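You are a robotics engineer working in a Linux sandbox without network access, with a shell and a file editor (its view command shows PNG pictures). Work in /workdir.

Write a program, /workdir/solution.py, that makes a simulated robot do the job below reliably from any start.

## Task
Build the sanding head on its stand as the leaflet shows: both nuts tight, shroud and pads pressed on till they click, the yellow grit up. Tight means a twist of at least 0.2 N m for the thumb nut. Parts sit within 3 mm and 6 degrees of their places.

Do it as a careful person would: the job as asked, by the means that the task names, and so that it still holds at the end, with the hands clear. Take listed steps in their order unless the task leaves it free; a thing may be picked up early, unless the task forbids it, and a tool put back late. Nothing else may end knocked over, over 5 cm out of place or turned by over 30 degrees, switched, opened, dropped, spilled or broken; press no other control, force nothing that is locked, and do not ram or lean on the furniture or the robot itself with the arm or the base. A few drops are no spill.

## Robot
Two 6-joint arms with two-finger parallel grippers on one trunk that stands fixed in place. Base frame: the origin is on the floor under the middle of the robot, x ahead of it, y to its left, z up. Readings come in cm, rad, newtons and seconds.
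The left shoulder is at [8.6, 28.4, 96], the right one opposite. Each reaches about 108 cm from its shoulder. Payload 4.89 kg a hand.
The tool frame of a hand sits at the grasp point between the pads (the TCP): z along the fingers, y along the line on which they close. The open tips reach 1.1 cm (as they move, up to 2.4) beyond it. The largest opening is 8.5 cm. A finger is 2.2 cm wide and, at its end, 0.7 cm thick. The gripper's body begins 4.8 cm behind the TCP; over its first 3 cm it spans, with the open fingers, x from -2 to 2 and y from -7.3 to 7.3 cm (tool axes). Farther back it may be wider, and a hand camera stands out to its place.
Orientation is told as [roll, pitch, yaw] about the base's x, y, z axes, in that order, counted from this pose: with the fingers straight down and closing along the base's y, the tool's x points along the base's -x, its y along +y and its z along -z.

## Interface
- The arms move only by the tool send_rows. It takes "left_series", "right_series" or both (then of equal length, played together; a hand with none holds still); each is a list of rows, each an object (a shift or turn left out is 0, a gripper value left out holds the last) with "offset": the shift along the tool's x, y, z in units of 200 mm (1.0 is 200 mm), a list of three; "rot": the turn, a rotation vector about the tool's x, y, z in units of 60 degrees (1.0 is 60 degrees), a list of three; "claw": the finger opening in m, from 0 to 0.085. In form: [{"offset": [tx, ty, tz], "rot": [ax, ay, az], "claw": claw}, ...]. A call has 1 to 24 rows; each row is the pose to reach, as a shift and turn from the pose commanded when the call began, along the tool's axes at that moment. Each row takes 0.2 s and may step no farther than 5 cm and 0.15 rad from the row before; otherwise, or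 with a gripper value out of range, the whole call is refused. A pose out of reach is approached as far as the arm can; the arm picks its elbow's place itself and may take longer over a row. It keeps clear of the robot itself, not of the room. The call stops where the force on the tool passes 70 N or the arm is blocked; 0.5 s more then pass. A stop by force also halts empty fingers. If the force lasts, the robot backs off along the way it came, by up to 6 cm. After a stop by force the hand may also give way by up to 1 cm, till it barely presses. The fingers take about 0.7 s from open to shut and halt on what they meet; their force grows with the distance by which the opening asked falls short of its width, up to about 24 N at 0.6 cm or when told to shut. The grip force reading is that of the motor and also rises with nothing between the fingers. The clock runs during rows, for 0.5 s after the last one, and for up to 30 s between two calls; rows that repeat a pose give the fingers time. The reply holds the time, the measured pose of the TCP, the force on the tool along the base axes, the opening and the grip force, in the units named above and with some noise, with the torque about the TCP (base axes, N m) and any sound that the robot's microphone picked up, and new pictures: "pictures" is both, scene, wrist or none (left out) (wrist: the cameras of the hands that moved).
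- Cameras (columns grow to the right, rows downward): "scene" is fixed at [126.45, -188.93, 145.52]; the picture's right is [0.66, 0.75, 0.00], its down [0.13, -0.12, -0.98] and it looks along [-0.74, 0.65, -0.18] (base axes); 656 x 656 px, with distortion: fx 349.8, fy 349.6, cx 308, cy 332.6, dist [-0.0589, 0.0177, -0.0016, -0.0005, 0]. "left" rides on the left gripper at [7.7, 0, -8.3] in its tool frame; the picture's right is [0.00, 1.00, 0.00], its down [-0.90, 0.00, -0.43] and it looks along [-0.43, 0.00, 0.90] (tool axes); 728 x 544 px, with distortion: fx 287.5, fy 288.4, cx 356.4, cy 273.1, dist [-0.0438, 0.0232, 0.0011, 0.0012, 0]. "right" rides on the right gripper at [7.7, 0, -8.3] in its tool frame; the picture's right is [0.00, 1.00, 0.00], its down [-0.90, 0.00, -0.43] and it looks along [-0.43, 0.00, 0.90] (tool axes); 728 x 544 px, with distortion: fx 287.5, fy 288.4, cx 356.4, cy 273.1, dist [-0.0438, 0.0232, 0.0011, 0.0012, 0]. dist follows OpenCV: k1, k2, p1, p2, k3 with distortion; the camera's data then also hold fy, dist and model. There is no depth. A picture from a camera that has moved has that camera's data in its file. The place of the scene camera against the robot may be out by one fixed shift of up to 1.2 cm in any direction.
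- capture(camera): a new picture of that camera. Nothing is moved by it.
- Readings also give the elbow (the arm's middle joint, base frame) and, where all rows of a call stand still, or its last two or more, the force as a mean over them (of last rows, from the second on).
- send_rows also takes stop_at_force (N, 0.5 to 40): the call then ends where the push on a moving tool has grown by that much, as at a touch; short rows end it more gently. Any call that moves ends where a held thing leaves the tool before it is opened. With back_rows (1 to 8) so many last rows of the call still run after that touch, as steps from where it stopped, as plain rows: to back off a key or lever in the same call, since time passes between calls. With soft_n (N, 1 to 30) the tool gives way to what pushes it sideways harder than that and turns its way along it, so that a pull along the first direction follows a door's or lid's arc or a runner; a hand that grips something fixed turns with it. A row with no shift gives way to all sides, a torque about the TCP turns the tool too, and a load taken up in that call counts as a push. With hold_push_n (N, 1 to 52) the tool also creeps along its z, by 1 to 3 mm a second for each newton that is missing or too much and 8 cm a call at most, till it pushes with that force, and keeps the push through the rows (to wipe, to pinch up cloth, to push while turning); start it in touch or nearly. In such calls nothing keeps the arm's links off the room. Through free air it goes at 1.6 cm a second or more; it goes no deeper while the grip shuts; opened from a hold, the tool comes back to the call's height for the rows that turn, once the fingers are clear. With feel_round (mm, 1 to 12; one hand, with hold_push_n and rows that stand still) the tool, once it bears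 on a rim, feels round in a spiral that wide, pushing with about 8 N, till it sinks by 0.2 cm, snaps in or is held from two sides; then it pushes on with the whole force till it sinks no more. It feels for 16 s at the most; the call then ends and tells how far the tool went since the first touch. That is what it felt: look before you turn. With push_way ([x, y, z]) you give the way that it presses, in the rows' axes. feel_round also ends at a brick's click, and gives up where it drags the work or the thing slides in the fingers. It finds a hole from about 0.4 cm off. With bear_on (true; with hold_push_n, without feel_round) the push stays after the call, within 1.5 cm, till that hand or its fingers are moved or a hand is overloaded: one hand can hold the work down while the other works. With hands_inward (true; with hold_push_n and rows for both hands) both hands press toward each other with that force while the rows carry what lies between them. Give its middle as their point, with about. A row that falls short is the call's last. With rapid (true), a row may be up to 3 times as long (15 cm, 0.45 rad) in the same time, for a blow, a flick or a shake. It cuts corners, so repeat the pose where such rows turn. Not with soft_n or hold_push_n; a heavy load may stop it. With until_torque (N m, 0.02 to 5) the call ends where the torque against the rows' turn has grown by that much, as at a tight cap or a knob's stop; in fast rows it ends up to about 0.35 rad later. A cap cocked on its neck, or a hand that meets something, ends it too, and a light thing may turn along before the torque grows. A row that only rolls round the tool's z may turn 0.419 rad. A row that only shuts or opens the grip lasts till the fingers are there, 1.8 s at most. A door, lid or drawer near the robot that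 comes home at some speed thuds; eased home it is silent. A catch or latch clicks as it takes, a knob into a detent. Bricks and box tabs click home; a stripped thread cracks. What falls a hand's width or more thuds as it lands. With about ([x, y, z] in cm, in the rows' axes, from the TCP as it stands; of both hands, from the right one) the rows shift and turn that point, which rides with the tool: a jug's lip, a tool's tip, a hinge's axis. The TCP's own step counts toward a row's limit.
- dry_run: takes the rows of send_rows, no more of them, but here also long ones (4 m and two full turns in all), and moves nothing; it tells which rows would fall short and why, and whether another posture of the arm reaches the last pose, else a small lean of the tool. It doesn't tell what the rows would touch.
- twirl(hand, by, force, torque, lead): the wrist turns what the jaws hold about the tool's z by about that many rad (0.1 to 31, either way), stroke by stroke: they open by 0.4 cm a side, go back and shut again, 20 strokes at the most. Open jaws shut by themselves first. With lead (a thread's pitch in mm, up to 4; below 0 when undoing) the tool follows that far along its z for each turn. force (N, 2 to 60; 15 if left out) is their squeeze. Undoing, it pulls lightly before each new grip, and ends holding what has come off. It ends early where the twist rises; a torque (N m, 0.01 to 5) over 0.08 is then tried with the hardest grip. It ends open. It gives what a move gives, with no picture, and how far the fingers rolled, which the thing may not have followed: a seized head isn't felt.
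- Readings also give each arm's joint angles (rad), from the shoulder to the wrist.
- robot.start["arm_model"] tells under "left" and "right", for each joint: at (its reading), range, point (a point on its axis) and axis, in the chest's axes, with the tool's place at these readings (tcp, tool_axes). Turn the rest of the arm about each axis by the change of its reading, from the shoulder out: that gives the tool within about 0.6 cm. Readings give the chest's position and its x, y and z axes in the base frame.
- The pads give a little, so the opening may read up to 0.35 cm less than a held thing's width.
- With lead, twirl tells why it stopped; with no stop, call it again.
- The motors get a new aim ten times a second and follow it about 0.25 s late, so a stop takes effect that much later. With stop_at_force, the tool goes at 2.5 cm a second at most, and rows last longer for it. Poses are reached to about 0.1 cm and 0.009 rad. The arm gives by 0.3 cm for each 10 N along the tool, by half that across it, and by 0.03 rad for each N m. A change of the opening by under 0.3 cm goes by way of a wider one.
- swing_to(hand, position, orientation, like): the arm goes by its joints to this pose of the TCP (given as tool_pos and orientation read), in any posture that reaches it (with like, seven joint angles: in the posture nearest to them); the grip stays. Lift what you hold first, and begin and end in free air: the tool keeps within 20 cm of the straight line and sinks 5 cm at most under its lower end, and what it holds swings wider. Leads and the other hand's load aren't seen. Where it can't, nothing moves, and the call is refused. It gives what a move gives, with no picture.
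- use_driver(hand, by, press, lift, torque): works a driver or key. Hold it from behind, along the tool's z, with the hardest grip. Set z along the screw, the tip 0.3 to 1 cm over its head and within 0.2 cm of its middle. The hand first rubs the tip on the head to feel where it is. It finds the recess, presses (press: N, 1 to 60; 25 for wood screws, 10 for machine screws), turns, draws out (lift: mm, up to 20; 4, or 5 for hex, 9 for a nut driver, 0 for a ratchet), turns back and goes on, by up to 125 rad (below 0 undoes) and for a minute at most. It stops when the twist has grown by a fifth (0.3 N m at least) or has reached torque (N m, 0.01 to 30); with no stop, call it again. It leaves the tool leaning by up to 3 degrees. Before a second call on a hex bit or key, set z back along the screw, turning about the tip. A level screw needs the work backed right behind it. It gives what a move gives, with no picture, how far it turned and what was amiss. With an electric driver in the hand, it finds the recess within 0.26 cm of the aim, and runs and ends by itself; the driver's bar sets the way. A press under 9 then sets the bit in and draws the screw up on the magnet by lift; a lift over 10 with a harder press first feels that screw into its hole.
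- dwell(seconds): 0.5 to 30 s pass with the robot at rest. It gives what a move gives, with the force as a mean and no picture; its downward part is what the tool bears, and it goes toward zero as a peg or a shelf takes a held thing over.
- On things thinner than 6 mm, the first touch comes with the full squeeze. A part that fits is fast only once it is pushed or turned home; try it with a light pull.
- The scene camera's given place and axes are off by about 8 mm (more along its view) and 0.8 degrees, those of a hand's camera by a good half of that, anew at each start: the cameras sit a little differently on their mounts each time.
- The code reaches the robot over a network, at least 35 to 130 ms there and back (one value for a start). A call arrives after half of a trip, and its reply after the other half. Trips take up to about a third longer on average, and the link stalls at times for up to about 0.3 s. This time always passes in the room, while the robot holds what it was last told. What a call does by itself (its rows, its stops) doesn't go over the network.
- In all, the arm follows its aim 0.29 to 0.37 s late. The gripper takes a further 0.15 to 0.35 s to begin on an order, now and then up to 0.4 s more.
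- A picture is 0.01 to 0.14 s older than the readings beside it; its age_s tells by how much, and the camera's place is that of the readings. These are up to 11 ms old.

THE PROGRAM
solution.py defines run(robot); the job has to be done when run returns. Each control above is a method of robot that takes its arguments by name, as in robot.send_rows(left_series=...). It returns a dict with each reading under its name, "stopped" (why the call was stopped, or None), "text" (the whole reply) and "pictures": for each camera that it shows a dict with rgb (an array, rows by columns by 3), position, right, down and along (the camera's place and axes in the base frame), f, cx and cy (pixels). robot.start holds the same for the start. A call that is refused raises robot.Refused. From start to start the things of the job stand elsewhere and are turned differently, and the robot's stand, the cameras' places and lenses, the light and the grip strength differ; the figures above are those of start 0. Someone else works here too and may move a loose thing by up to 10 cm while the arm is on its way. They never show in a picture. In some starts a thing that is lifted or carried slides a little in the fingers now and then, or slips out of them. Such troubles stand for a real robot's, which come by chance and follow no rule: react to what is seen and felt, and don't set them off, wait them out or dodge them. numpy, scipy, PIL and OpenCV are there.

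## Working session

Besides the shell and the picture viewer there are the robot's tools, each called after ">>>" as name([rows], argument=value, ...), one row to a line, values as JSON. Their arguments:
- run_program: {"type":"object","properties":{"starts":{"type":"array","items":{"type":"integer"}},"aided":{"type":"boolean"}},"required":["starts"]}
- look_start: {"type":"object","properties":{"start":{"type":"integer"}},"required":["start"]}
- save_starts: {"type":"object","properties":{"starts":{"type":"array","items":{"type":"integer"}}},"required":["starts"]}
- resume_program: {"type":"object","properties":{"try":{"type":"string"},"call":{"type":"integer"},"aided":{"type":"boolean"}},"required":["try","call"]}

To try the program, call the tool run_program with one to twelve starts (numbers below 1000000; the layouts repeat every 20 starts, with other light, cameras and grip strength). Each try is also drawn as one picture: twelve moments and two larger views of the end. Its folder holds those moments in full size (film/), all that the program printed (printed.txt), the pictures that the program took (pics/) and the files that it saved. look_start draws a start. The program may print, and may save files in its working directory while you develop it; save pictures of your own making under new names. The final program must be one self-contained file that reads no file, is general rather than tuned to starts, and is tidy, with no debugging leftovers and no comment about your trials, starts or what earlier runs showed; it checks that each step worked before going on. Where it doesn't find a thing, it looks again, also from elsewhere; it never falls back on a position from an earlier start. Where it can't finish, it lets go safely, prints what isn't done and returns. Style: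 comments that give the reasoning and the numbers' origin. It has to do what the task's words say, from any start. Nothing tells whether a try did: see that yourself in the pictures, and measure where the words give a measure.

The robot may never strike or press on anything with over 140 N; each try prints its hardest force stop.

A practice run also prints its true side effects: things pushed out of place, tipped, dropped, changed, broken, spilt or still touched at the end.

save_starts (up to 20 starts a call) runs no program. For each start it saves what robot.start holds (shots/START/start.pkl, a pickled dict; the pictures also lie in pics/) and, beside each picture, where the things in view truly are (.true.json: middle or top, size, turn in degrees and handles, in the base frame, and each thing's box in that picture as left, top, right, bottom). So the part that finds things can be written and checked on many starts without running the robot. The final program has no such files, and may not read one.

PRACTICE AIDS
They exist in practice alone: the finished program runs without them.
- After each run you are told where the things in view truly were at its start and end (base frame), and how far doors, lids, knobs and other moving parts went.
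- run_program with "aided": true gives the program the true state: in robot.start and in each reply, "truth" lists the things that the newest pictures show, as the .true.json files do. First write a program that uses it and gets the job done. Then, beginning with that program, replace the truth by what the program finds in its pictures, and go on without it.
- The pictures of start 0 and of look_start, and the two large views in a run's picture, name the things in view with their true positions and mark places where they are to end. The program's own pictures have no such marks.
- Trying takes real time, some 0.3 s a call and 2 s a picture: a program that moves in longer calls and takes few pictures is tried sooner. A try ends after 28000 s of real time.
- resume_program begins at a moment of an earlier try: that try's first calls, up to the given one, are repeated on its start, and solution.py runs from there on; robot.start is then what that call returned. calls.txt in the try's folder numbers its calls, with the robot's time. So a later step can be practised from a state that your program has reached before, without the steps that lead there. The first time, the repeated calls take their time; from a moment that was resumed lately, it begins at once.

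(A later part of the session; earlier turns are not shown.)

View /workdir/pics/all_left.png

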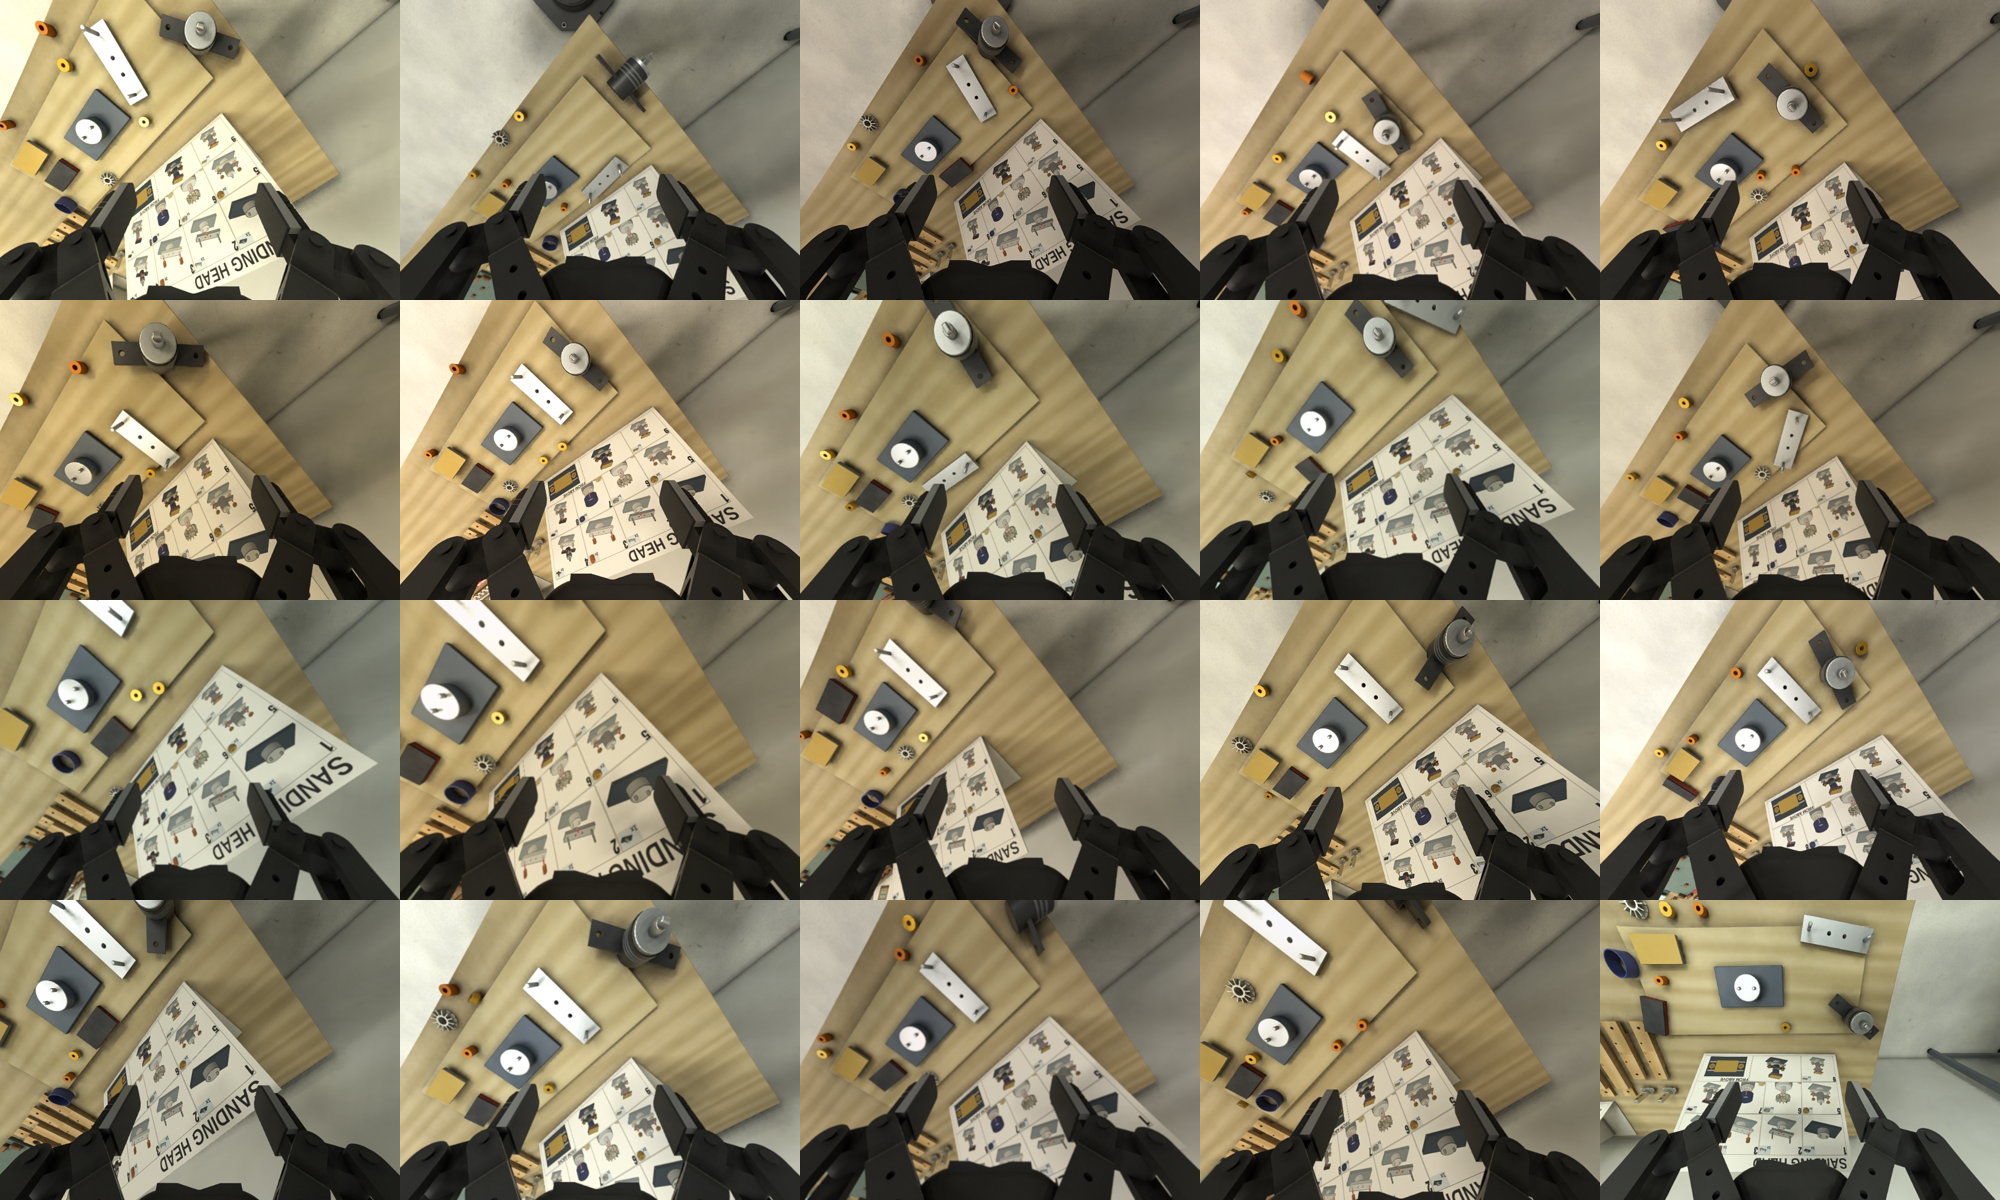

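View /workdir/pics/all_right.png

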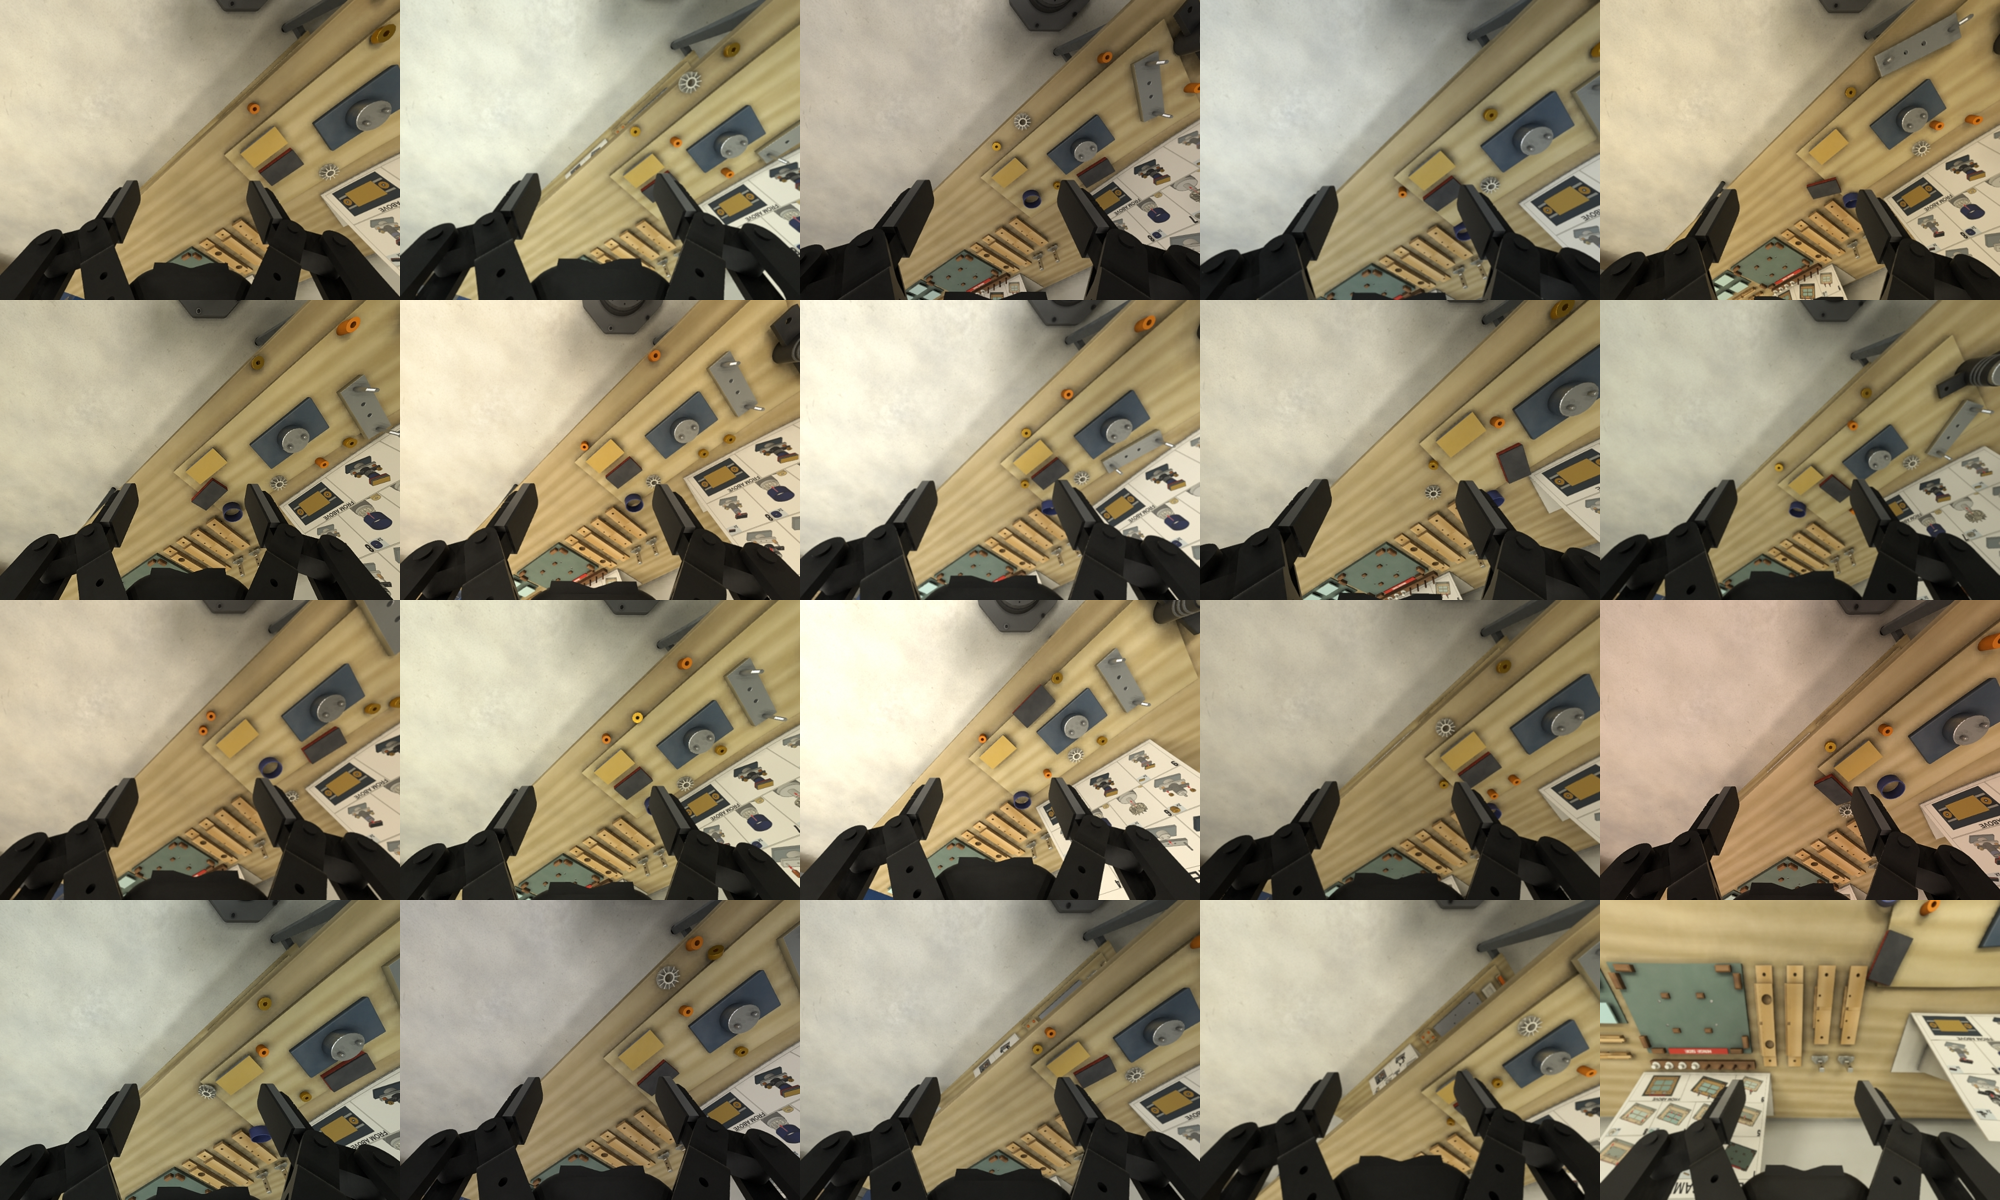

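```bash
cd /workdir; cat > truth_tab.py <<'E'
import json,sys,pickle,numpy as np
ab={'abrasive pad':'ABR','adapter plate':'PLT','air motor':'MOT','backing pad':'BAK','dust fan':'FAN','dust shroud':'SHR','leaflet':'LEA','rubber buffer':'BUF','thumb nut':'NUT'}
for s in range(20):
    T={}
    for c in ('scene','left','right'):
        for t in json.load(open(f'shots/{s}/pics/000_{c}.true.json'))['things']:
            T[(t['name'],tuple(t['centre']))]=t
    b=[t for t in T.values() if t['name']=='wrist stand'][0]
    a=np.radians(b['yaw']);R=np.array([[np.cos(a),np.sin(a)],[-np.sin(a),np.cos(a)]])
    o='S%d %s y%d | '%(s,b['centre'][:2],b['yaw'])
    for k,t in sorted(T.items()):
        if t['name'] not in ab: continue
        l=R@(np.array(t['centre'][:2])-b['centre'][:2])
        o+='%s(%.0f,%.0f,%.1f'%(ab[t['name']],l[0],l[1],t['centre'][2])
        if t['name'] in('adapter plate','air motor','backing pad','leaflet') or t['tilt']>45: o+=' y%d'%((t['yaw']-b['yaw']+180)%360-180)
        if t['tilt']: o+=' T%d'%t['tilt']
        o+=') '
    print(o)
E
python3 truth_tab.py
```

```text
S0 [62.6, 12.4] y-45 | ABR(21,-8,76.5) PLT(-16,-4,78.1 y71) MOT(-32,5,79.4 y119) BAK(21,-0,75.9 y0) FAN(12,11,75.8) SHR(31,6,76.1 T16) LEA(-4,29,87.3 y-2) BUF(-11,-18,75.1) BUF(16,-18,75.1) NUT(-8,-12,76.0) NUT(-10,8,76.0) 
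S1 [76.7, -1.8] y-45 | ABR(21,-8,76.5) PLT(-13,11,78.1 y6) MOT(-37,-5,76.9 y90 T90) BAK(21,-0,75.9 y0) FAN(-1,-19,74.6) SHR(23,18,75.3) LEA(-5,27,87.3 y-1) BUF(9,-9,76.3) BUF(4,9,76.3) NUT(-11,-18,74.8) NUT(15,-19,74.8) 
S2 [66.1, -5.3] y-45 | ABR(21,-8,76.5) PLT(-21,-1,78.1 y75) MOT(-32,-5,79.9 y98 T15) BAK(1,11,75.9 y-4) FAN(7,-17,74.6) SHR(22,5,76.5) LEA(-8,28,87.3 y3) BUF(-17,-15,75.1) BUF(-28,6,76.3) NUT(17,-17,74.8) NUT(13,6,76.0) 
S3 [73.2, 1.8] y-45 | ABR(21,-8,76.5) PLT(-14,6,78.1 y-89) MOT(-25,4,80.6 y75) BAK(23,-0,75.9 y-179) FAN(13,6,75.8) SHR(28,16,75.3) LEA(-11,28,87.3 y3) BUF(-19,-15,75.0 y-175 T90) BUF(31,-8,75.1) NUT(-17,-6,76.0) NUT(3,-10,76.0) 
S4 [66.1, 1.8] y-45 | ABR(21,-8,76.5) PLT(-9,-14,78.0 y-18 T14) MOT(-24,0,80.6 y90) BAK(31,2,75.6 y-20 T9) FAN(2,11,75.8) SHR(28,13,76.1 T18) LEA(-1,31,87.3 y1) BUF(-12,13,76.3) BUF(-5,7,76.3) NUT(-30,-1,74.8) NUT(7,-16,74.8) 
S5 [66.1, 15.9] y-45 | ABR(21,-8,76.5) PLT(-16,7,78.1 y91) MOT(-33,-2,79.9 y-46 T14) BAK(27,-0,75.9 y-172) FAN(10,11,75.8) SHR(26,9,76.5) LEA(-7,28,87.3 y4) BUF(-19,-12,76.3) BUF(-2,13,76.3) NUT(-4,-19,74.8) NUT(-10,13,76.0) 
S6 [59.0, 8.8] y-45 | ABR(21,-8,76.5) PLT(-15,-0,78.1 y90) MOT(-27,1,80.6 y96) BAK(21,-0,75.9 y0) FAN(16,9,75.8) SHR(26,11,76.5) LEA(-11,29,87.3 y-8) BUF(-5,-19,75.1) BUF(23,-14,75.1) NUT(-8,12,76.0) NUT(-1,11,76.0) 
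S7 [62.6, -8.8] y-45 | ABR(21,-8,76.5) PLT(-1,11,78.1 y173) MOT(-25,-5,80.6 y76) BAK(21,-0,75.9 y0) FAN(14,8,75.8) SHR(29,11,76.3 T22) LEA(-1,30,87.3 y7) BUF(-16,-15,75.1) BUF(3,-15,75.1) NUT(17,-15,74.8) NUT(28,-3,76.0) 
S8 [62.6, -1.8] y-45 | ABR(21,-8,76.5) PLT(-35,2,76.9 y-64) MOT(-24,0,80.6 y90) BAK(15,8,75.9 y77) FAN(36,2,74.6) SHR(25,15,76.0 T15) LEA(-7,27,87.3 y-5) BUF(-16,-16,75.1) BUF(13,-5,76.3) NUT(-6,-15,74.8) NUT(30,-6,75.1 T24) 
S9 [73.2, 1.8] y-45 | ABR(21,-8,76.5) PLT(-20,9,78.1 y-152) MOT(-28,-3,80.6 y-13) BAK(16,1,75.9 y-87) FAN(-7,10,75.8) SHR(31,-1,76.0 T14) LEA(-3,29,87.3 y-6) BUF(-1,-12,76.3) BUF(18,14,75.0 y0 T90) NUT(-8,-16,74.8) NUT(23,-17,74.8) 
S10 [62.6, 12.4] y-45 | ABR(21,-8,76.5) PLT(-17,-8,78.1 y-85) MOT(-37,-4,76.9 y77 T90) BAK(5,10,75.9 y177) FAN(21,22,74.6) SHR(19,5,76.5) LEA(-6,30,87.3 y5) BUF(21,-18,75.1) BUF(25,-16,75.1) NUT(-13,12,76.0) NUT(-8,9,76.0) 
S11 [69.7, 5.3] y-45 | ABR(20,-9,76.5) PLT(-15,-0,78.1 y90) MOT(-33,-2,79.9 y-137 T13) BAK(20,-0,75.9 y0) FAN(9,11,75.8) SHR(21,11,76.5) LEA(-3,26,87.3 y-1) BUF(-8,-16,75.1) BUF(17,-16,75.1) NUT(7,-14,75.1 T26) NUT(-3,8,76.0) 
S12 [59.0, 8.8] y-45 | ABR(21,-8,76.5) PLT(-15,-0,78.1 y90) MOT(-29,-7,80.6 y105) BAK(5,-11,75.9 y-178) FAN(4,10,75.8) SHR(28,11,76.5) LEA(7,30,87.3 y-4) BUF(21,-14,75.1) BUF(15,8,76.3) NUT(-4,-12,76.0) NUT(-4,11,76.0) 
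S13 [69.7, 5.3] y-45 | ABR(20,-9,76.5) PLT(-15,-0,78.1 y90) MOT(-32,5,79.9 y-169 T16) BAK(20,-0,75.9 y0) FAN(20,-16,74.6) SHR(27,17,75.3) LEA(-10,30,87.3 y0) BUF(15,9,76.3) BUF(22,9,76.3) NUT(3,-18,74.8) NUT(30,-3,74.8) 
S14 [62.6, -1.8] y-45 | ABR(21,-8,76.5) PLT(-15,0,78.1 y90) MOT(-25,4,80.6 y-103) BAK(30,-5,75.6 y89 T17) FAN(33,5,74.6) SHR(19,4,76.5) LEA(-3,31,87.3 y-10) BUF(-10,-11,76.3) BUF(11,-10,76.3) NUT(-32,4,74.8) NUT(23,-15,74.8) 
S15 [62.6, 5.3] y-45 | ABR(21,-8,76.5) PLT(-15,0,78.1 y90) MOT(-28,5,80.6 y-140) BAK(1,10,75.9 y179) FAN(30,-10,75.6 T26) SHR(29,13,76.0 T14) LEA(-2,29,87.3 y6) BUF(13,-10,76.3) BUF(20,12,76.3) NUT(6,-18,74.8) NUT(12,9,76.0) 
S16 [69.7, 5.3] y-45 | ABR(20,-9,76.5) PLT(-15,-0,78.1 y90) MOT(-33,2,79.9 y123 T14) BAK(22,2,75.9 y-174) FAN(6,-17,74.6) SHR(24,12,76.5) LEA(3,30,87.3 y5) BUF(-2,-19,75.1) BUF(7,-9,76.3) NUT(-4,-14,75.2 y-127 T56) NUT(2,10,76.0) 
S17 [66.1, -5.3] y-45 | ABR(21,-8,76.5) PLT(-15,0,78.1 y90) MOT(-37,1,76.9 y-104 T90) BAK(17,1,75.9 y-8) FAN(9,10,75.8) SHR(27,15,76.0 T15) LEA(-6,30,87.3 y1) BUF(-13,-12,76.3) BUF(19,-17,75.1) NUT(-18,-14,74.8) NUT(24,-16,74.8) 
S18 [73.2, 1.8] y-45 | ABR(21,-8,76.5) PLT(-16,-9,78.1 y96) MOT(-38,0,76.9 y92 T90) BAK(21,-0,75.9 y0) FAN(-1,-10,75.8) SHR(21,8,76.5) LEA(1,31,87.3 y-2) BUF(-14,12,76.3) BUF(-6,11,76.3) NUT(12,-2,76.0) NUT(30,3,75.0 T22) 
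S19 [48.0, 4.5] y-90 | ABR(20,-9,76.5) PLT(-21,-11,78.1 y171) MOT(-28,8,80.6 y-38) BAK(28,7,75.9 y74) FAN(24,-17,74.6) SHR(31,-6,76.1 T16) BUF(9,-16,75.1) BUF(22,-2,76.3) NUT(17,-16,74.8) NUT(-9,11,76.0) 
```

```bash
mkdir -p /workdir/dev; cd /workdir; cat > dev/base.py <<'E'
import numpy as np, cv2, time, pickle, os
from scipy.spatial.transform import Rotation as Rot
R0=np.diag([-1.,1,-1])
def rpy2R(o): return Rot.from_euler('xyz',o).as_matrix()@R0
def R2rpy(R): return Rot.from_matrix(R@R0).as_euler('xyz')
def Rz(a): return Rot.from_euler('z',a).as_matrix()
def down(yaw): return Rz(yaw)@R0
CAM_P=np.array([7.7,0,-8.3]); CAM_R=np.array([[0,1,0],[-.9028,0,-.43],[-.43,0,.9028]]).T
def unit(v): v=np.asarray(v,float); return v/np.linalg.norm(v)
class Bot:
    def __init__(s,robot):
        s.r=robot; s.last=robot.start; s.n=0
    def pose(s,h): return np.array(s.last[h+'_tool_pos'],float), rpy2R(s.last[h+'_orientation'])
    def rows(s,h,way,claw=None,step=4.5,rstep=.14):
        p0,Ra=s.pose(h); rows=[]; p,R=p0,Ra
        for q,Q in way:
            rv=Rot.from_matrix(R.T@Q).as_rotvec()
            n=max(1,int(np.ceil(max(np.linalg.norm(q-p)/step,np.linalg.norm(rv)/rstep))))
            for i in range(1,n+1):
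                rows.append((p+(q-p)*i/n,R@Rot.from_rotvec(rv*i/n).as_matrix()))
            p,R=np.array(q,float),Q
        return rows
    def send(s,h,poses,claw=None,**kw):
        p0,Ra=s.pose(h); out=[]
        for p,R in poses:
            d={'offset':(Ra.T@(p-p0)/20).tolist(),'rot':(Rot.from_matrix(Ra.T@R).as_rotvec()/(np.pi/3)).tolist()}
            if claw is not None: d['claw']=claw/100
            out.append(d)
        s.last=s.r.send_rows(**{h+'_series':out},**kw)
        return s.last
    def move(s,h,p,R,claw=None,step=4.5,rstep=.14,**kw):
        rows=s.rows(h,[(np.array(p,float),R)],step=step,rstep=rstep)
        for i in range(0,len(rows),24):
            r=s.send(h,rows[i:i+24],claw,**kw)
            if r['stopped']: print('STOP',r['stopped']); break
        return r
    def snap(s,h,name=None):
        r=s.r.capture(camera=h); pic=r['pictures'][h]
        if name:
            pickle.dump(dict(pic=pic,pose=s.pose(h) if h!='scene' else None,truth=r.get('truth'),gap=s.last.get(h+'_finger_gap')),open(name+'.pkl','wb'))
        return pic
    def look(s,h,c,target,up):
        z=unit(np.array(target)-c); x=unit(np.cross(-np.array(up,float),z)); y=np.cross(z,x)
        R=np.c_[x,y,z]@CAM_R.T
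        return np.array(c)-R@CAM_P,R
E
cat > dev/exp1.py <<'E'
def run(robot):
    print(os.getcwd(), os.path.exists('/workdir/dev'), os.cpu_count(), [a for a in dir(robot) if not a.startswith('_')])
    b=Bot(robot)
    L=[t for t in robot.start['truth'] if t['name']=='leaflet'][0]
    a=np.radians(L['yaw']); u=np.array([np.cos(a),np.sin(a),0]); v=np.array([-np.sin(a),np.cos(a),0]); z=np.array([0,0,1.])
    c=np.array(L['centre'])-2*v
    n=unit(-v*.88+z*.47); w=np.cross(n,u)
    t0=time.time()
    k=0
    for du,dw,d in ((0,0,32),(-13,7,17),(0,7,17),(13,7,17),(13,-3,17),(0,-3,17),(-13,-3,17)):
        tg=c+du*u+dw*w
        nn=unit(n+z*.35)
        p,R=b.look('left',tg+nn*d,tg+w*1.5,-w)
        print(p,R2rpy(R))
        r=b.move('left',p,R); print(r['text'])
        b.snap('left','leaf%d'%k); k+=1
        print(time.time()-t0)
    print(robot.capture(camera='left').keys())
E
cat dev/base.py dev/exp1.py > solution.py
```

```text
(no output)
```

>>> run_program(starts=[6], aided=true)

```text
start 6: the program ran to its end; ended at 12 s after 15 calls; force stops 0; side effects: none; picture: runs/002_start6/film.png
truly, at the start (base frame, cm): adapter plate middle [48.4, 19.4, 78.1], turned 45.0 degrees; air motor middle [40.8, 28.6, 80.6], turned 51.0 degrees; rubber buffer middle [42.1, -0.8, 75.1], turned 28.0 degrees; rubber buffer middle [64.8, -17.5, 75.1], turned 62.0 degrees; dust fan middle [76.8, 4.2, 75.8], turned -11.0 degrees; thumb nut middle [66.5, 17.2, 76.0], turned -144.0 degrees; thumb nut middle [62.0, 23.3, 76.0], turned -166.0 degrees; dust shroud middle [85.1, -1.3, 76.5], turned 9.0 degrees; backing pad middle [73.5, -5.7, 75.9], turned -45.0 degrees; abrasive pad middle [67.5, -11.7, 76.5], turned -45.0 degrees; leaflet middle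 [71.6, 37.1, 87.3], turned -53.0 degrees; wrist stand middle [59.0, 8.8, 77.7], turned -45.0 degrees; sanding head kit board middle [59.0, 8.8, 75.0], turned -45.0 degrees
truly, at the end (base frame, cm): adapter plate middle [48.4, 19.4, 78.1], turned 45.0 degrees; air motor middle [40.8, 28.6, 80.6], turned 51.0 degrees; rubber buffer middle [42.1, -0.8, 75.1], turned 28.0 degrees; rubber buffer middle [64.8, -17.5, 75.1], turned 62.0 degrees; dust fan middle [76.8, 4.2, 75.8], turned -11.0 degrees; thumb nut middle [66.5, 17.2, 76.0], turned -144.0 degrees; thumb nut middle [62.0, 23.3, 76.0], turned -166.0 degrees; dust shroud middle [85.1, -1.3, 76.5], turned 9.0 degrees; backing pad middle [73.5, -5.7, 75.9], turned -45.0 degrees; abrasive pad middle [67.5, -11.7, 76.5], turned -45.0 degrees; leaflet middle [71.6, 37.1, 87.3], turned -53.0 degrees; wrist stand middle [59.0, 8.8, 77.7], turned -45.0 degrees; sanding head kit board middle [59.0, 8.8, 75.0], turned -45.0 degrees
rque: [0.04, 0.0, 0.02]
left_finger_gap: 8.53
left_gripper_force: 0.0
left_joint angles: [0.182, 0.541, 0.0, 1.609, 2.478, 1.902, 0.771]
left_elbow: [27.07, 37.31, 132.35]
right_tool_pos: [54.21, -14.24, 109.36]
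right_orientation: [0.0, 0.0, 0.0]
right_force: [-0.6, 0.9, 0.6]
right_wrist_torque: [-0.03, 0.01, 0.01]
right_finger_gap: 8.52
right_gripper_force: 0.0
right_joint angles: [0.279, 0.119, 0.0, 1.571, 1.689, 1.571, 0.279]
right_elbow: [10.76, -39.8, 138.49]
left joints allow a turn about the tool's z of: [3.84, -2.269]
chest position: [-0.01, 0.0, 96.0]
chest axes: [[1.0, 0.0, 0.0], [0.0, 1.0, 0.0], [0.0, 0.0, 1.0]]
8.970038414001465
[67.40116809 33.93595321 92.25750649] [-5.55111512e-17 -4.63716320e-01  6.45771823e-01]
clock: 10.0
left_tool_pos: [67.41, 34.09, 92.07]
left_orientation: [-0.002, -0.466, 0.649]
left_force: [-1.2, 0.7, 0.5]
left_wrist_torque: [-0.02, -0.01, -0.02]
left_finger_gap: 8.53
left_gripper_force: 0.0
left_joint angles: [0.021, 0.344, 0.0, 1.951, 2.672, 1.852, 0.616]
left_elbow: [20.17, 41.11, 135.86]
right_tool_pos: [54.2, -14.24, 109.36]
right_orientation: [0.0, 0.0, 0.0]
right_force: [-0.4, 0.2, -0.2]
right_wrist_torque: [-0.02, -0.02, 0.01]
right_finger_gap: 8.52
right_gripper_force: 0.1
right_joint angles: [0.278, 0.119, 0.0, 1.571, 1.689, 1.571, 0.278]
right_elbow: [10.76, -39.8, 138.49]
left joints allow a turn about the tool's z of: [3.665, -2.443]
chest position: [-0.02, 0.01, 96.0]
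chest axes: [[1.0, 0.0001, 0.0001], [-0.0001, 1.0, -0.0001], [-0.0001, 0.0001, 1.0]]
10.31157660484314
[59.57757279 44.31821484 92.25750649] [-2.22044605e-16 -4.63716320e-01  6.45771823e-01]
clock: 11.4
left_tool_pos: [59.49, 44.18, 92.2]
left_orientation: [0.003, -0.463, 0.644]
left_force: [0.1, -0.3, -0.2]
left_wrist_torque: [0.01, -0.03, -0.04]
left_finger_gap: 8.53
left_gripper_force: 0.1
left_joint angles: [-0.204, 0.159, 0.0, 2.215, 2.798, 1.765, 0.398]
left_elbow: [12.74, 42.81, 138.01]
right_tool_pos: [54.21, -14.21, 109.36]
right_orientation: [0.0, 0.0, 0.0]
right_force: [-0.6, -0.5, -0.1]
right_wrist_torque: [-0.02, 0.04, 0.01]
right_finger_gap: 8.52
right_gripper_force: 0.0
right_joint angles: [0.279, 0.119, 0.0, 1.571, 1.689, 1.571, 0.279]
right_elbow: [10.76, -39.8, 138.49]
left joints allow a turn about the tool's z of: [3.316, -2.618]
chest position: [-0.01, 0.01, 96.0]
chest axes: [[1.0, 0.0001, 0.0], [-0.0001, 1.0, -0.0001], [0.0, 0.0001, 1.0]]
12.208740711212158
dict_keys(['stopped', 'text', 'taken', 'truth', 'pictures'])
```

```bash
cd /workdir; ls -R runs/002_start6 | head -60; head -c 1200 runs/002_start6/printed.txt; cat runs/002_start6/calls.txt | cut -c1-200
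```

```text
runs/002_start6:
calls.txt
film
film.png
leaf0.pkl
leaf1.pkl
leaf2.pkl
leaf3.pkl
leaf4.pkl
leaf5.pkl
leaf6.pkl
pics
printed.txt
solution.py

runs/002_start6/film:
00_0s.png
01_0s.png
02_5s.png
03_5s.png
04_5s.png
05_5s.png
06_11s.png
07_11s.png
08_11s.png
09_11s.png
10_12s.png
11_12s.png

runs/002_start6/pics:
000_left.json
000_left.png
000_right.json
000_right.png
000_scene.json
000_scene.png
002_left.json
002_left.png
004_left.json
004_left.png
007_left.json
007_left.png
009_left.json
009_left.png
011_left.json
011_left.png
013_left.json
013_left.png
016_left.json
016_left.png
017_left.json
017_left.png
/workdir/runs/002_start6 True 2 ['Refused', 'start']
[ 59.62335728  28.07495237 104.69079904] [ 1.11022302e-16 -4.22502864e-01  6.45771823e-01]
clock: 2.1
left_tool_pos: [59.54, 28.1, 104.75]
left_orientation: [0.003, -0.421, 0.644]
left_force: [0.5, 0.5, -0.2]
left_wrist_torque: [-0.03, 0.02, 0.0]
left_finger_gap: 8.53
left_gripper_force: 0.1
left_joint angles: [0.138, 0.049, 0.0, 1.902, 2.257, 1.866, 0.738]
left_elbow: [7.95, 40.95, 138.27]
right_tool_pos: [54.22, -14.26, 109.36]
right_orientation: [0.0, 0.0, 0.0]
right_force: [-0.6, -0.7, -1.5]
right_wrist_torque: [0.03, -0.01, 0.0]
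right_finger_gap: 8.52
right_gripper_force: 0.1
right_joint angles: [0.279, 0.119, 0.0, 1.571, 1.689, 1.571, 0.279]
right_elbow: [10.41, -40.02, 138.06]
left joints allow a turn about the tool's z of: [3.665, -2.269]
chest position: [0.0, 0.0, 96.0]
chest axes: [[1.0, 0.0, -0.0001], [0.0, 1.0, 0.0], [0.0001, 0.0, 1.0]]
2.3946149349212646
[ 63.34001183  47.15341602 101.07825968] [ 1.66533454e-16 -4.63716320e-01  6.45771823e-01]
clock: 4.0
left_tool_pos: [63.44, 46.99, 101.01]
left_orientation: [-0.003, -0.457, 0.644]
left_force: [0.8, -0.6, -0.1]
left_wrist_torque: [-0.02, 0.01, 0.02]
left_finger_gap:1 2.1 s send_rows
2 2.2 s capture
3 4.0 s send_rows
4 4.0 s capture
5 5.4 s send_rows
6 5.5 s capture
7 7.0 s send_rows
8 7.1 s capture
9 8.5 s send_rows
10 8.6 s capture
11 10.0 s send_rows
12 10.0 s capture
13 11.4 s send_rows
14 11.5 s capture
15 11.6 s capture
```

```bash
cd /workdir; python3 -c "
import pickle,cv2,numpy as np
I=[cv2.rotate(pickle.load(open(f'runs/002_start6/leaf{k}.pkl','rb'))['pic']['rgb'][:,:,::-1],cv2.ROTATE_180) for k in range(7)]
cv2.imwrite('pics/leafA.png',cv2.resize(I[0],None,fx=2,fy=2,interpolation=cv2.INTER_CUBIC))
cv2.imwrite('pics/leafB.png',np.vstack([np.hstack(I[1:4]),np.hstack(I[4:7][::-1])]))
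"
```

```text
(no output)
```

View /workdir/pics/leafA.png

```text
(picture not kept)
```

View /workdir/pics/leafB.png

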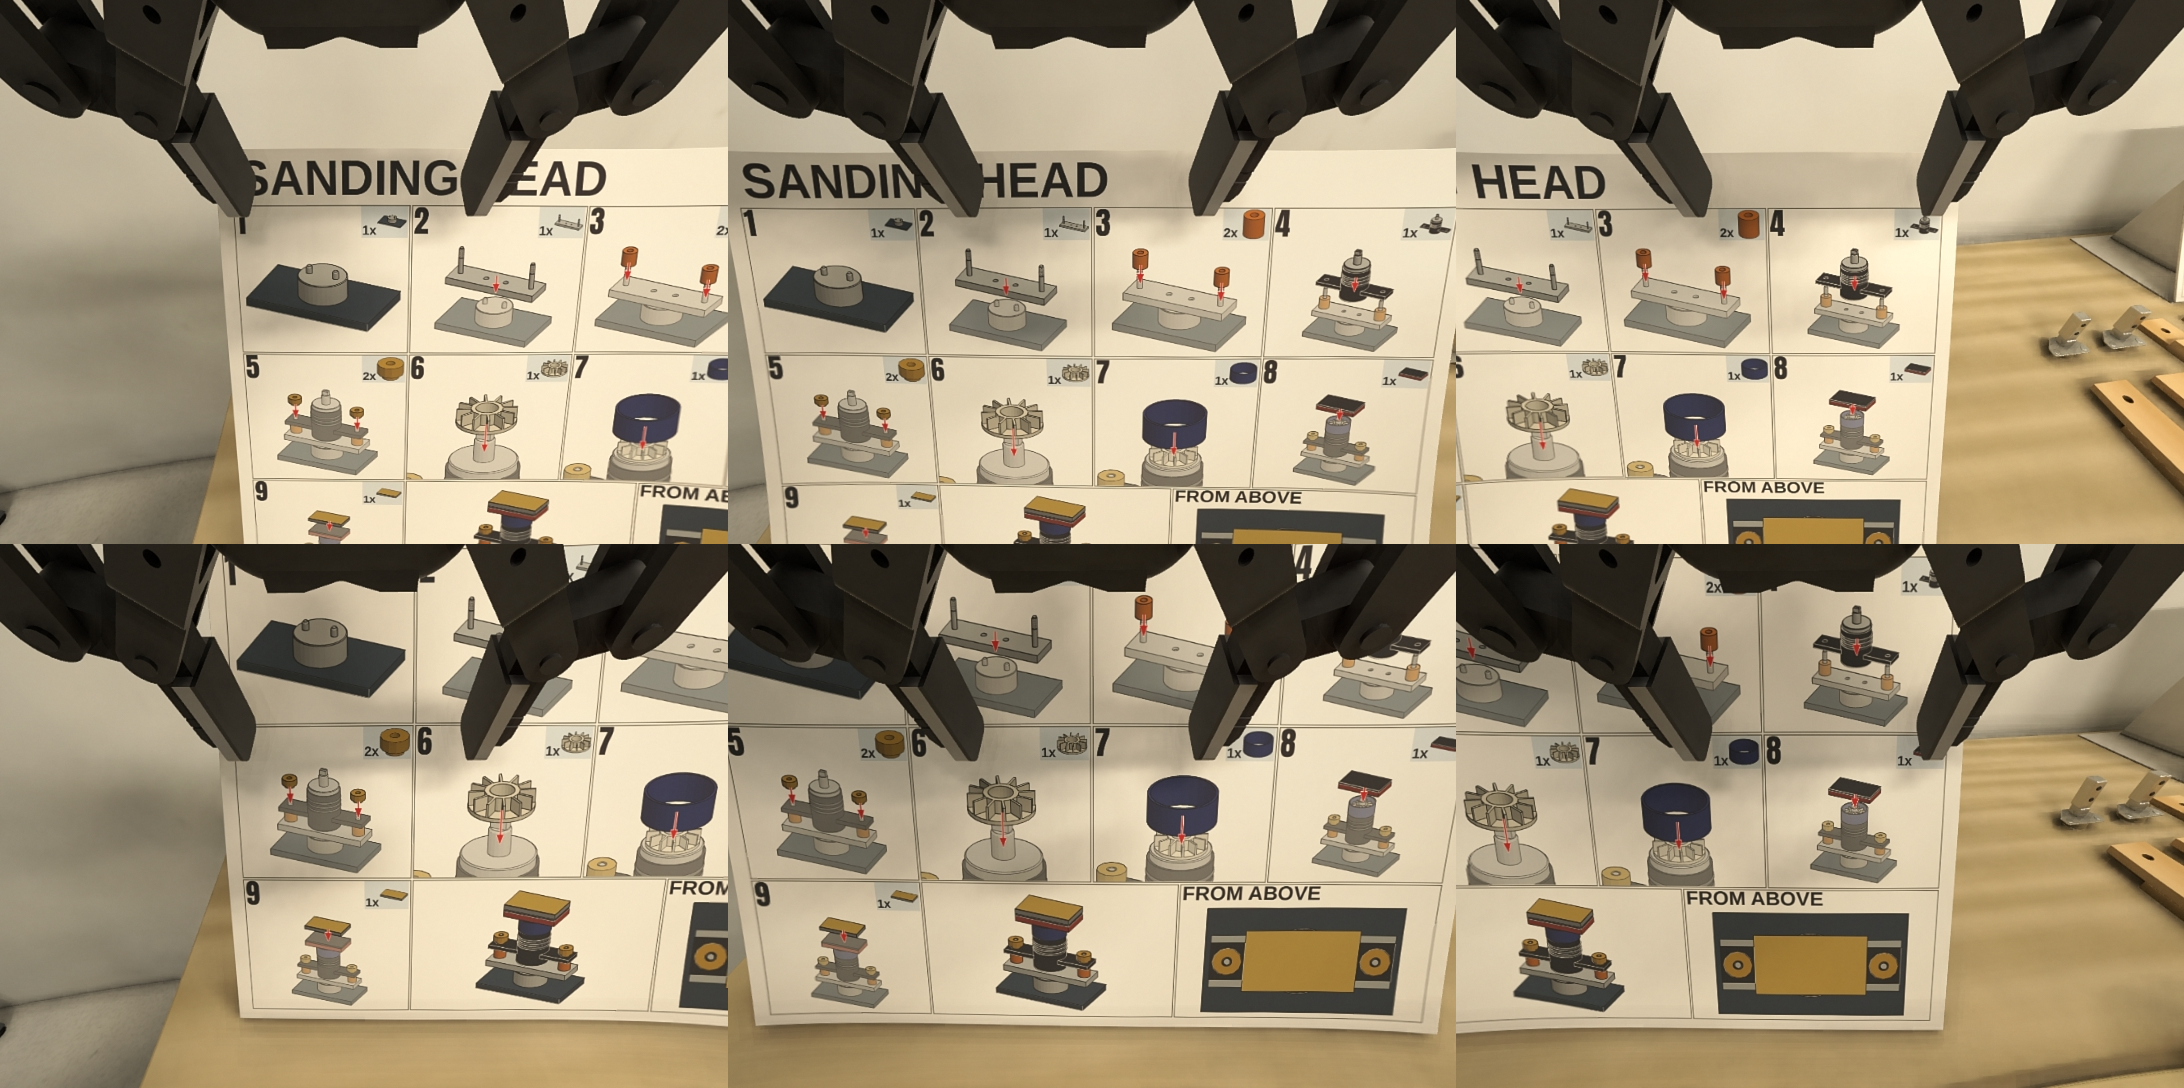

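```bash
cd /workdir; cat > dev/exp2.py <<'E'
def run(robot):
    b=Bot(robot)
    T={}
    for t in robot.start['truth']: T.setdefault(t['name'],t)
    S=T['wrist stand']
    a=np.radians(S['yaw']); u=np.array([np.cos(a),np.sin(a),0]); v=np.array([-np.sin(a),np.cos(a),0]); z=np.array([0,0,1.])
    def shot(h,name,tg,az,el,d):
        # camera at azimuth az (0 = on the near side of the bench), elevation el
        hd=Rz(np.radians(az))@(-v); n=hd*np.cos(np.radians(el))+z*np.sin(np.radians(el))
        up=hd*np.sin(np.radians(el))-z*np.cos(np.radians(el))
        p,R=b.look(h,tg+n*d,tg,up)
        p0,Ra=b.pose(h)
        if p0[2]<92 or p[2]<92:
            b.move(h,[p0[0],p0[1],max(p0[2],96)],Ra); b.move(h,[p[0],p[1],max(p[2],96)],R)
        r=b.move(h,p,R); r=b.move(h,p,R)
        print(name,p.round(1),r[h+'_tool_pos'])
        b.snap(h,name)
    b.move('right',[45,-45,105],down(0))
    for nm,key,dz,d in (('stand','wrist stand',2,16),('plate','adapter plate',0,17),('motor','air motor',3,17),('nut','thumb nut',0,15),('fan','dust fan',0,15),('buf','rubber buffer',0,15)):
        c=np.array(T[key]['centre'])+z*dz
        shot('left',nm+'0',c,0,88,d)
        shot('left',nm+'1',c,0,55,d+1)
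        shot('left',nm+'2',c,-60,45,d+3)
    b.move('left',[45,45,105],down(0))
    for nm,key,dz,d in (('shroud','dust shroud',0,16),('back','backing pad',0,16),('abr','abrasive pad',0,16)):
        c=np.array(T[key]['centre'])+z*dz
        shot('right',nm+'0',c,0,88,d)
        shot('right',nm+'1',c,0,50,d+1)
        shot('right',nm+'2',c,-10,35,d+4)
E
cat dev/base.py dev/exp2.py > solution.py
```

```text
(no output)
```

>>> run_program(starts=[6], aided=true)

```text
start 6: the program ran to its end; ended at 169 s after 137 calls; force stops 0; side effects: none; picture: runs/003_start6/film.png
truly, at the start (base frame, cm): adapter plate middle [48.4, 19.4, 78.1], turned 45.0 degrees; air motor middle [40.8, 28.6, 80.6], turned 51.0 degrees; rubber buffer middle [42.1, -0.8, 75.1], turned 28.0 degrees; rubber buffer middle [64.8, -17.5, 75.1], turned 62.0 degrees; dust fan middle [76.8, 4.2, 75.8], turned -11.0 degrees; thumb nut middle [66.5, 17.2, 76.0], turned -144.0 degrees; thumb nut middle [62.0, 23.3, 76.0], turned -166.0 degrees; dust shroud middle [85.1, -1.3, 76.5], turned 9.0 degrees; backing pad middle [73.5, -5.7, 75.9], turned -45.0 degrees; abrasive pad middle [67.5, -11.7, 76.5], turned -45.0 degrees; leaflet middle [71.6, 37.1, 87.3], turned -53.0 degrees; wrist stand middle [59.0, 8.8, 77.7], turned -45.0 degrees; sanding head kit board middle [59.0, 8.8, 75.0], turned -45.0 degrees
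truly, at the end (base frame, cm): adapter plate middle [48.4, 19.4, 78.1], turned 45.0 degrees; air motor middle [40.8, 28.6, 80.6], turned 51.0 degrees; rubber buffer middle [42.1, -0.8, 75.1], turned 28.0 degrees; rubber buffer middle [64.8, -17.5, 75.1], turned 62.0 degrees; dust fan middle [76.8, 4.2, 75.8], turned -11.0 degrees; thumb nut middle [66.5, 17.2, 76.0], turned -144.0 degrees; thumb nut middle [62.0, 23.3, 76.0], turned -166.0 degrees; dust shroud middle [85.1, -1.3, 76.5], turned 9.0 degrees; backing pad middle [73.5, -5.7, 75.9], turned -45.0 degrees; abrasive pad middle [67.5, -11.7, 76.5], turned -45.0 degrees; wrist stand middle [59.0, 8.8, 77.7], turned -45.0 degrees; sanding head kit board middle [59.0, 8.8, 75.0], turned -45.0 degrees; leaflet middle [71.6, 37.1, 87.3], turned -53.0 degrees; door rail middle [96.7, -2.6, 74.9], turned 45.0 degrees; sander head middle [73.9, 2.6, 50.7], turned to -0.0 degrees (shut 0.0, open 70.0); door rail middle [102.0, -8.0, 74.9], turned 45.0 degrees
truly, parts that move: sander head turns from 0 (shut) to 70 (open) degrees: -0 at the start, -0 to -0 on the way, -0 at the end
stand0 [61.3 11.1 85. ] [61.31, 11.12, 84.99]
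stand1 [58.4  8.2 86.7] [58.47, 8.2, 86.73]
stand2 [55.7  9.7 87.9] [55.8, 9.77, 87.82]
plate0 [50.6 21.6 84.4] [50.56, 21.64, 84.47]
plate1 [47.4 18.4 85.9] [47.38, 18.43, 85.9]
plate2 [44.4 20.5 87. ] [44.41, 20.55, 86.92]
motor0 [43.  30.8 89.9] [43.03, 30.78, 89.95]
motor1 [39.8 27.6 91.4] [39.89, 27.58, 91.37]
motor2 [36.8 29.7 92.5] [36.86, 29.65, 92.42]
nut0 [68.8 19.5 80.3] [68.85, 19.42, 80.26]
nut1 [66.4 17.1 82.2] [66.38, 17.01, 82.16]
nut2 [63.9 17.9 83.5] [63.81, 17.9, 83.51]
fan0 [79.1  6.5 80.1] [79.12, 6.51, 80.1]
fan1 [76.7  4.1 82. ] [76.68, 4.06, 81.98]
fan2 [74.2  4.9 83.3] [74.31, 4.91, 83.23]
buf0 [44.4  1.5 79.4] [44.41, 1.57, 79.32]
buf1 [42.  -0.9 81.3] [42.0, -0.93, 81.25]
buf2 [39.5 -0.1 82.6] [39.59, -0.16, 82.69]
shroud0 [87.4  1.  81.8] [79.14, -7.86, 95.95]
shroud1 [84.1 -2.3 83.4] [84.25, -2.38, 83.36]
shroud2 [80.5 -4.5 84.5] [80.51, -4.44, 84.59]
back0 [75.8 -3.4 81.2] [75.77, -3.41, 81.21]
back1 [72.5 -6.7 82.8] [72.51, -6.64, 82.8]
back2 [68.9 -8.9 83.9] [68.8, -8.96, 83.97]
abr0 [69.8 -9.4 81.8] [69.67, -9.41, 81.77]
abr1 [ 66.5 -12.7  83.4] [66.56, -12.63, 83.35]
abr2 [ 62.9 -14.9  84.5] [62.92, -14.98, 84.38]
```

```bash
cd /workdir; cat > dev/mont.py <<'E'
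import pickle,cv2,numpy as np,sys
def load(f): return pickle.load(open(f,'rb'))
def crop(f,c=None,half=(130,110),k=2.5):
    p=load(f)['pic']; im=p['rgb'][:,:,::-1]
    cx,cy=(int(p['cx']),int(p['cy'])) if c is None else c
    im=cv2.getRectSubPix(im,(2*half[0],2*half[1]),(cx,cy))
    return cv2.resize(cv2.rotate(im,cv2.ROTATE_180),None,fx=k,fy=k,interpolation=cv2.INTER_CUBIC)
E
python3 -c "
import sys; sys.path.insert(0,'dev')
from mont import *
d='runs/003_start6/'
cv2.imwrite('pics/m1.png',np.vstack([np.hstack([crop(d+n+str(i)+'.pkl',half=(170,140),k=1.7) for i in range(3)]) for n in ('stand','plate','motor')]))
cv2.imwrite('pics/m2.png',np.vstack([np.hstack([crop(d+n+str(i)+'.pkl',half=(60,45),k=4) for i in range(3)]) for n in ('nut','fan','buf')]))
cv2.imwrite('pics/m3.png',np.vstack([np.hstack([crop(d+n+str(i)+'.pkl',half=(110,80),k=2.5) for i in range(3)]) for n in ('shroud','back','abr')]))
"
```

```text
(no output)
```

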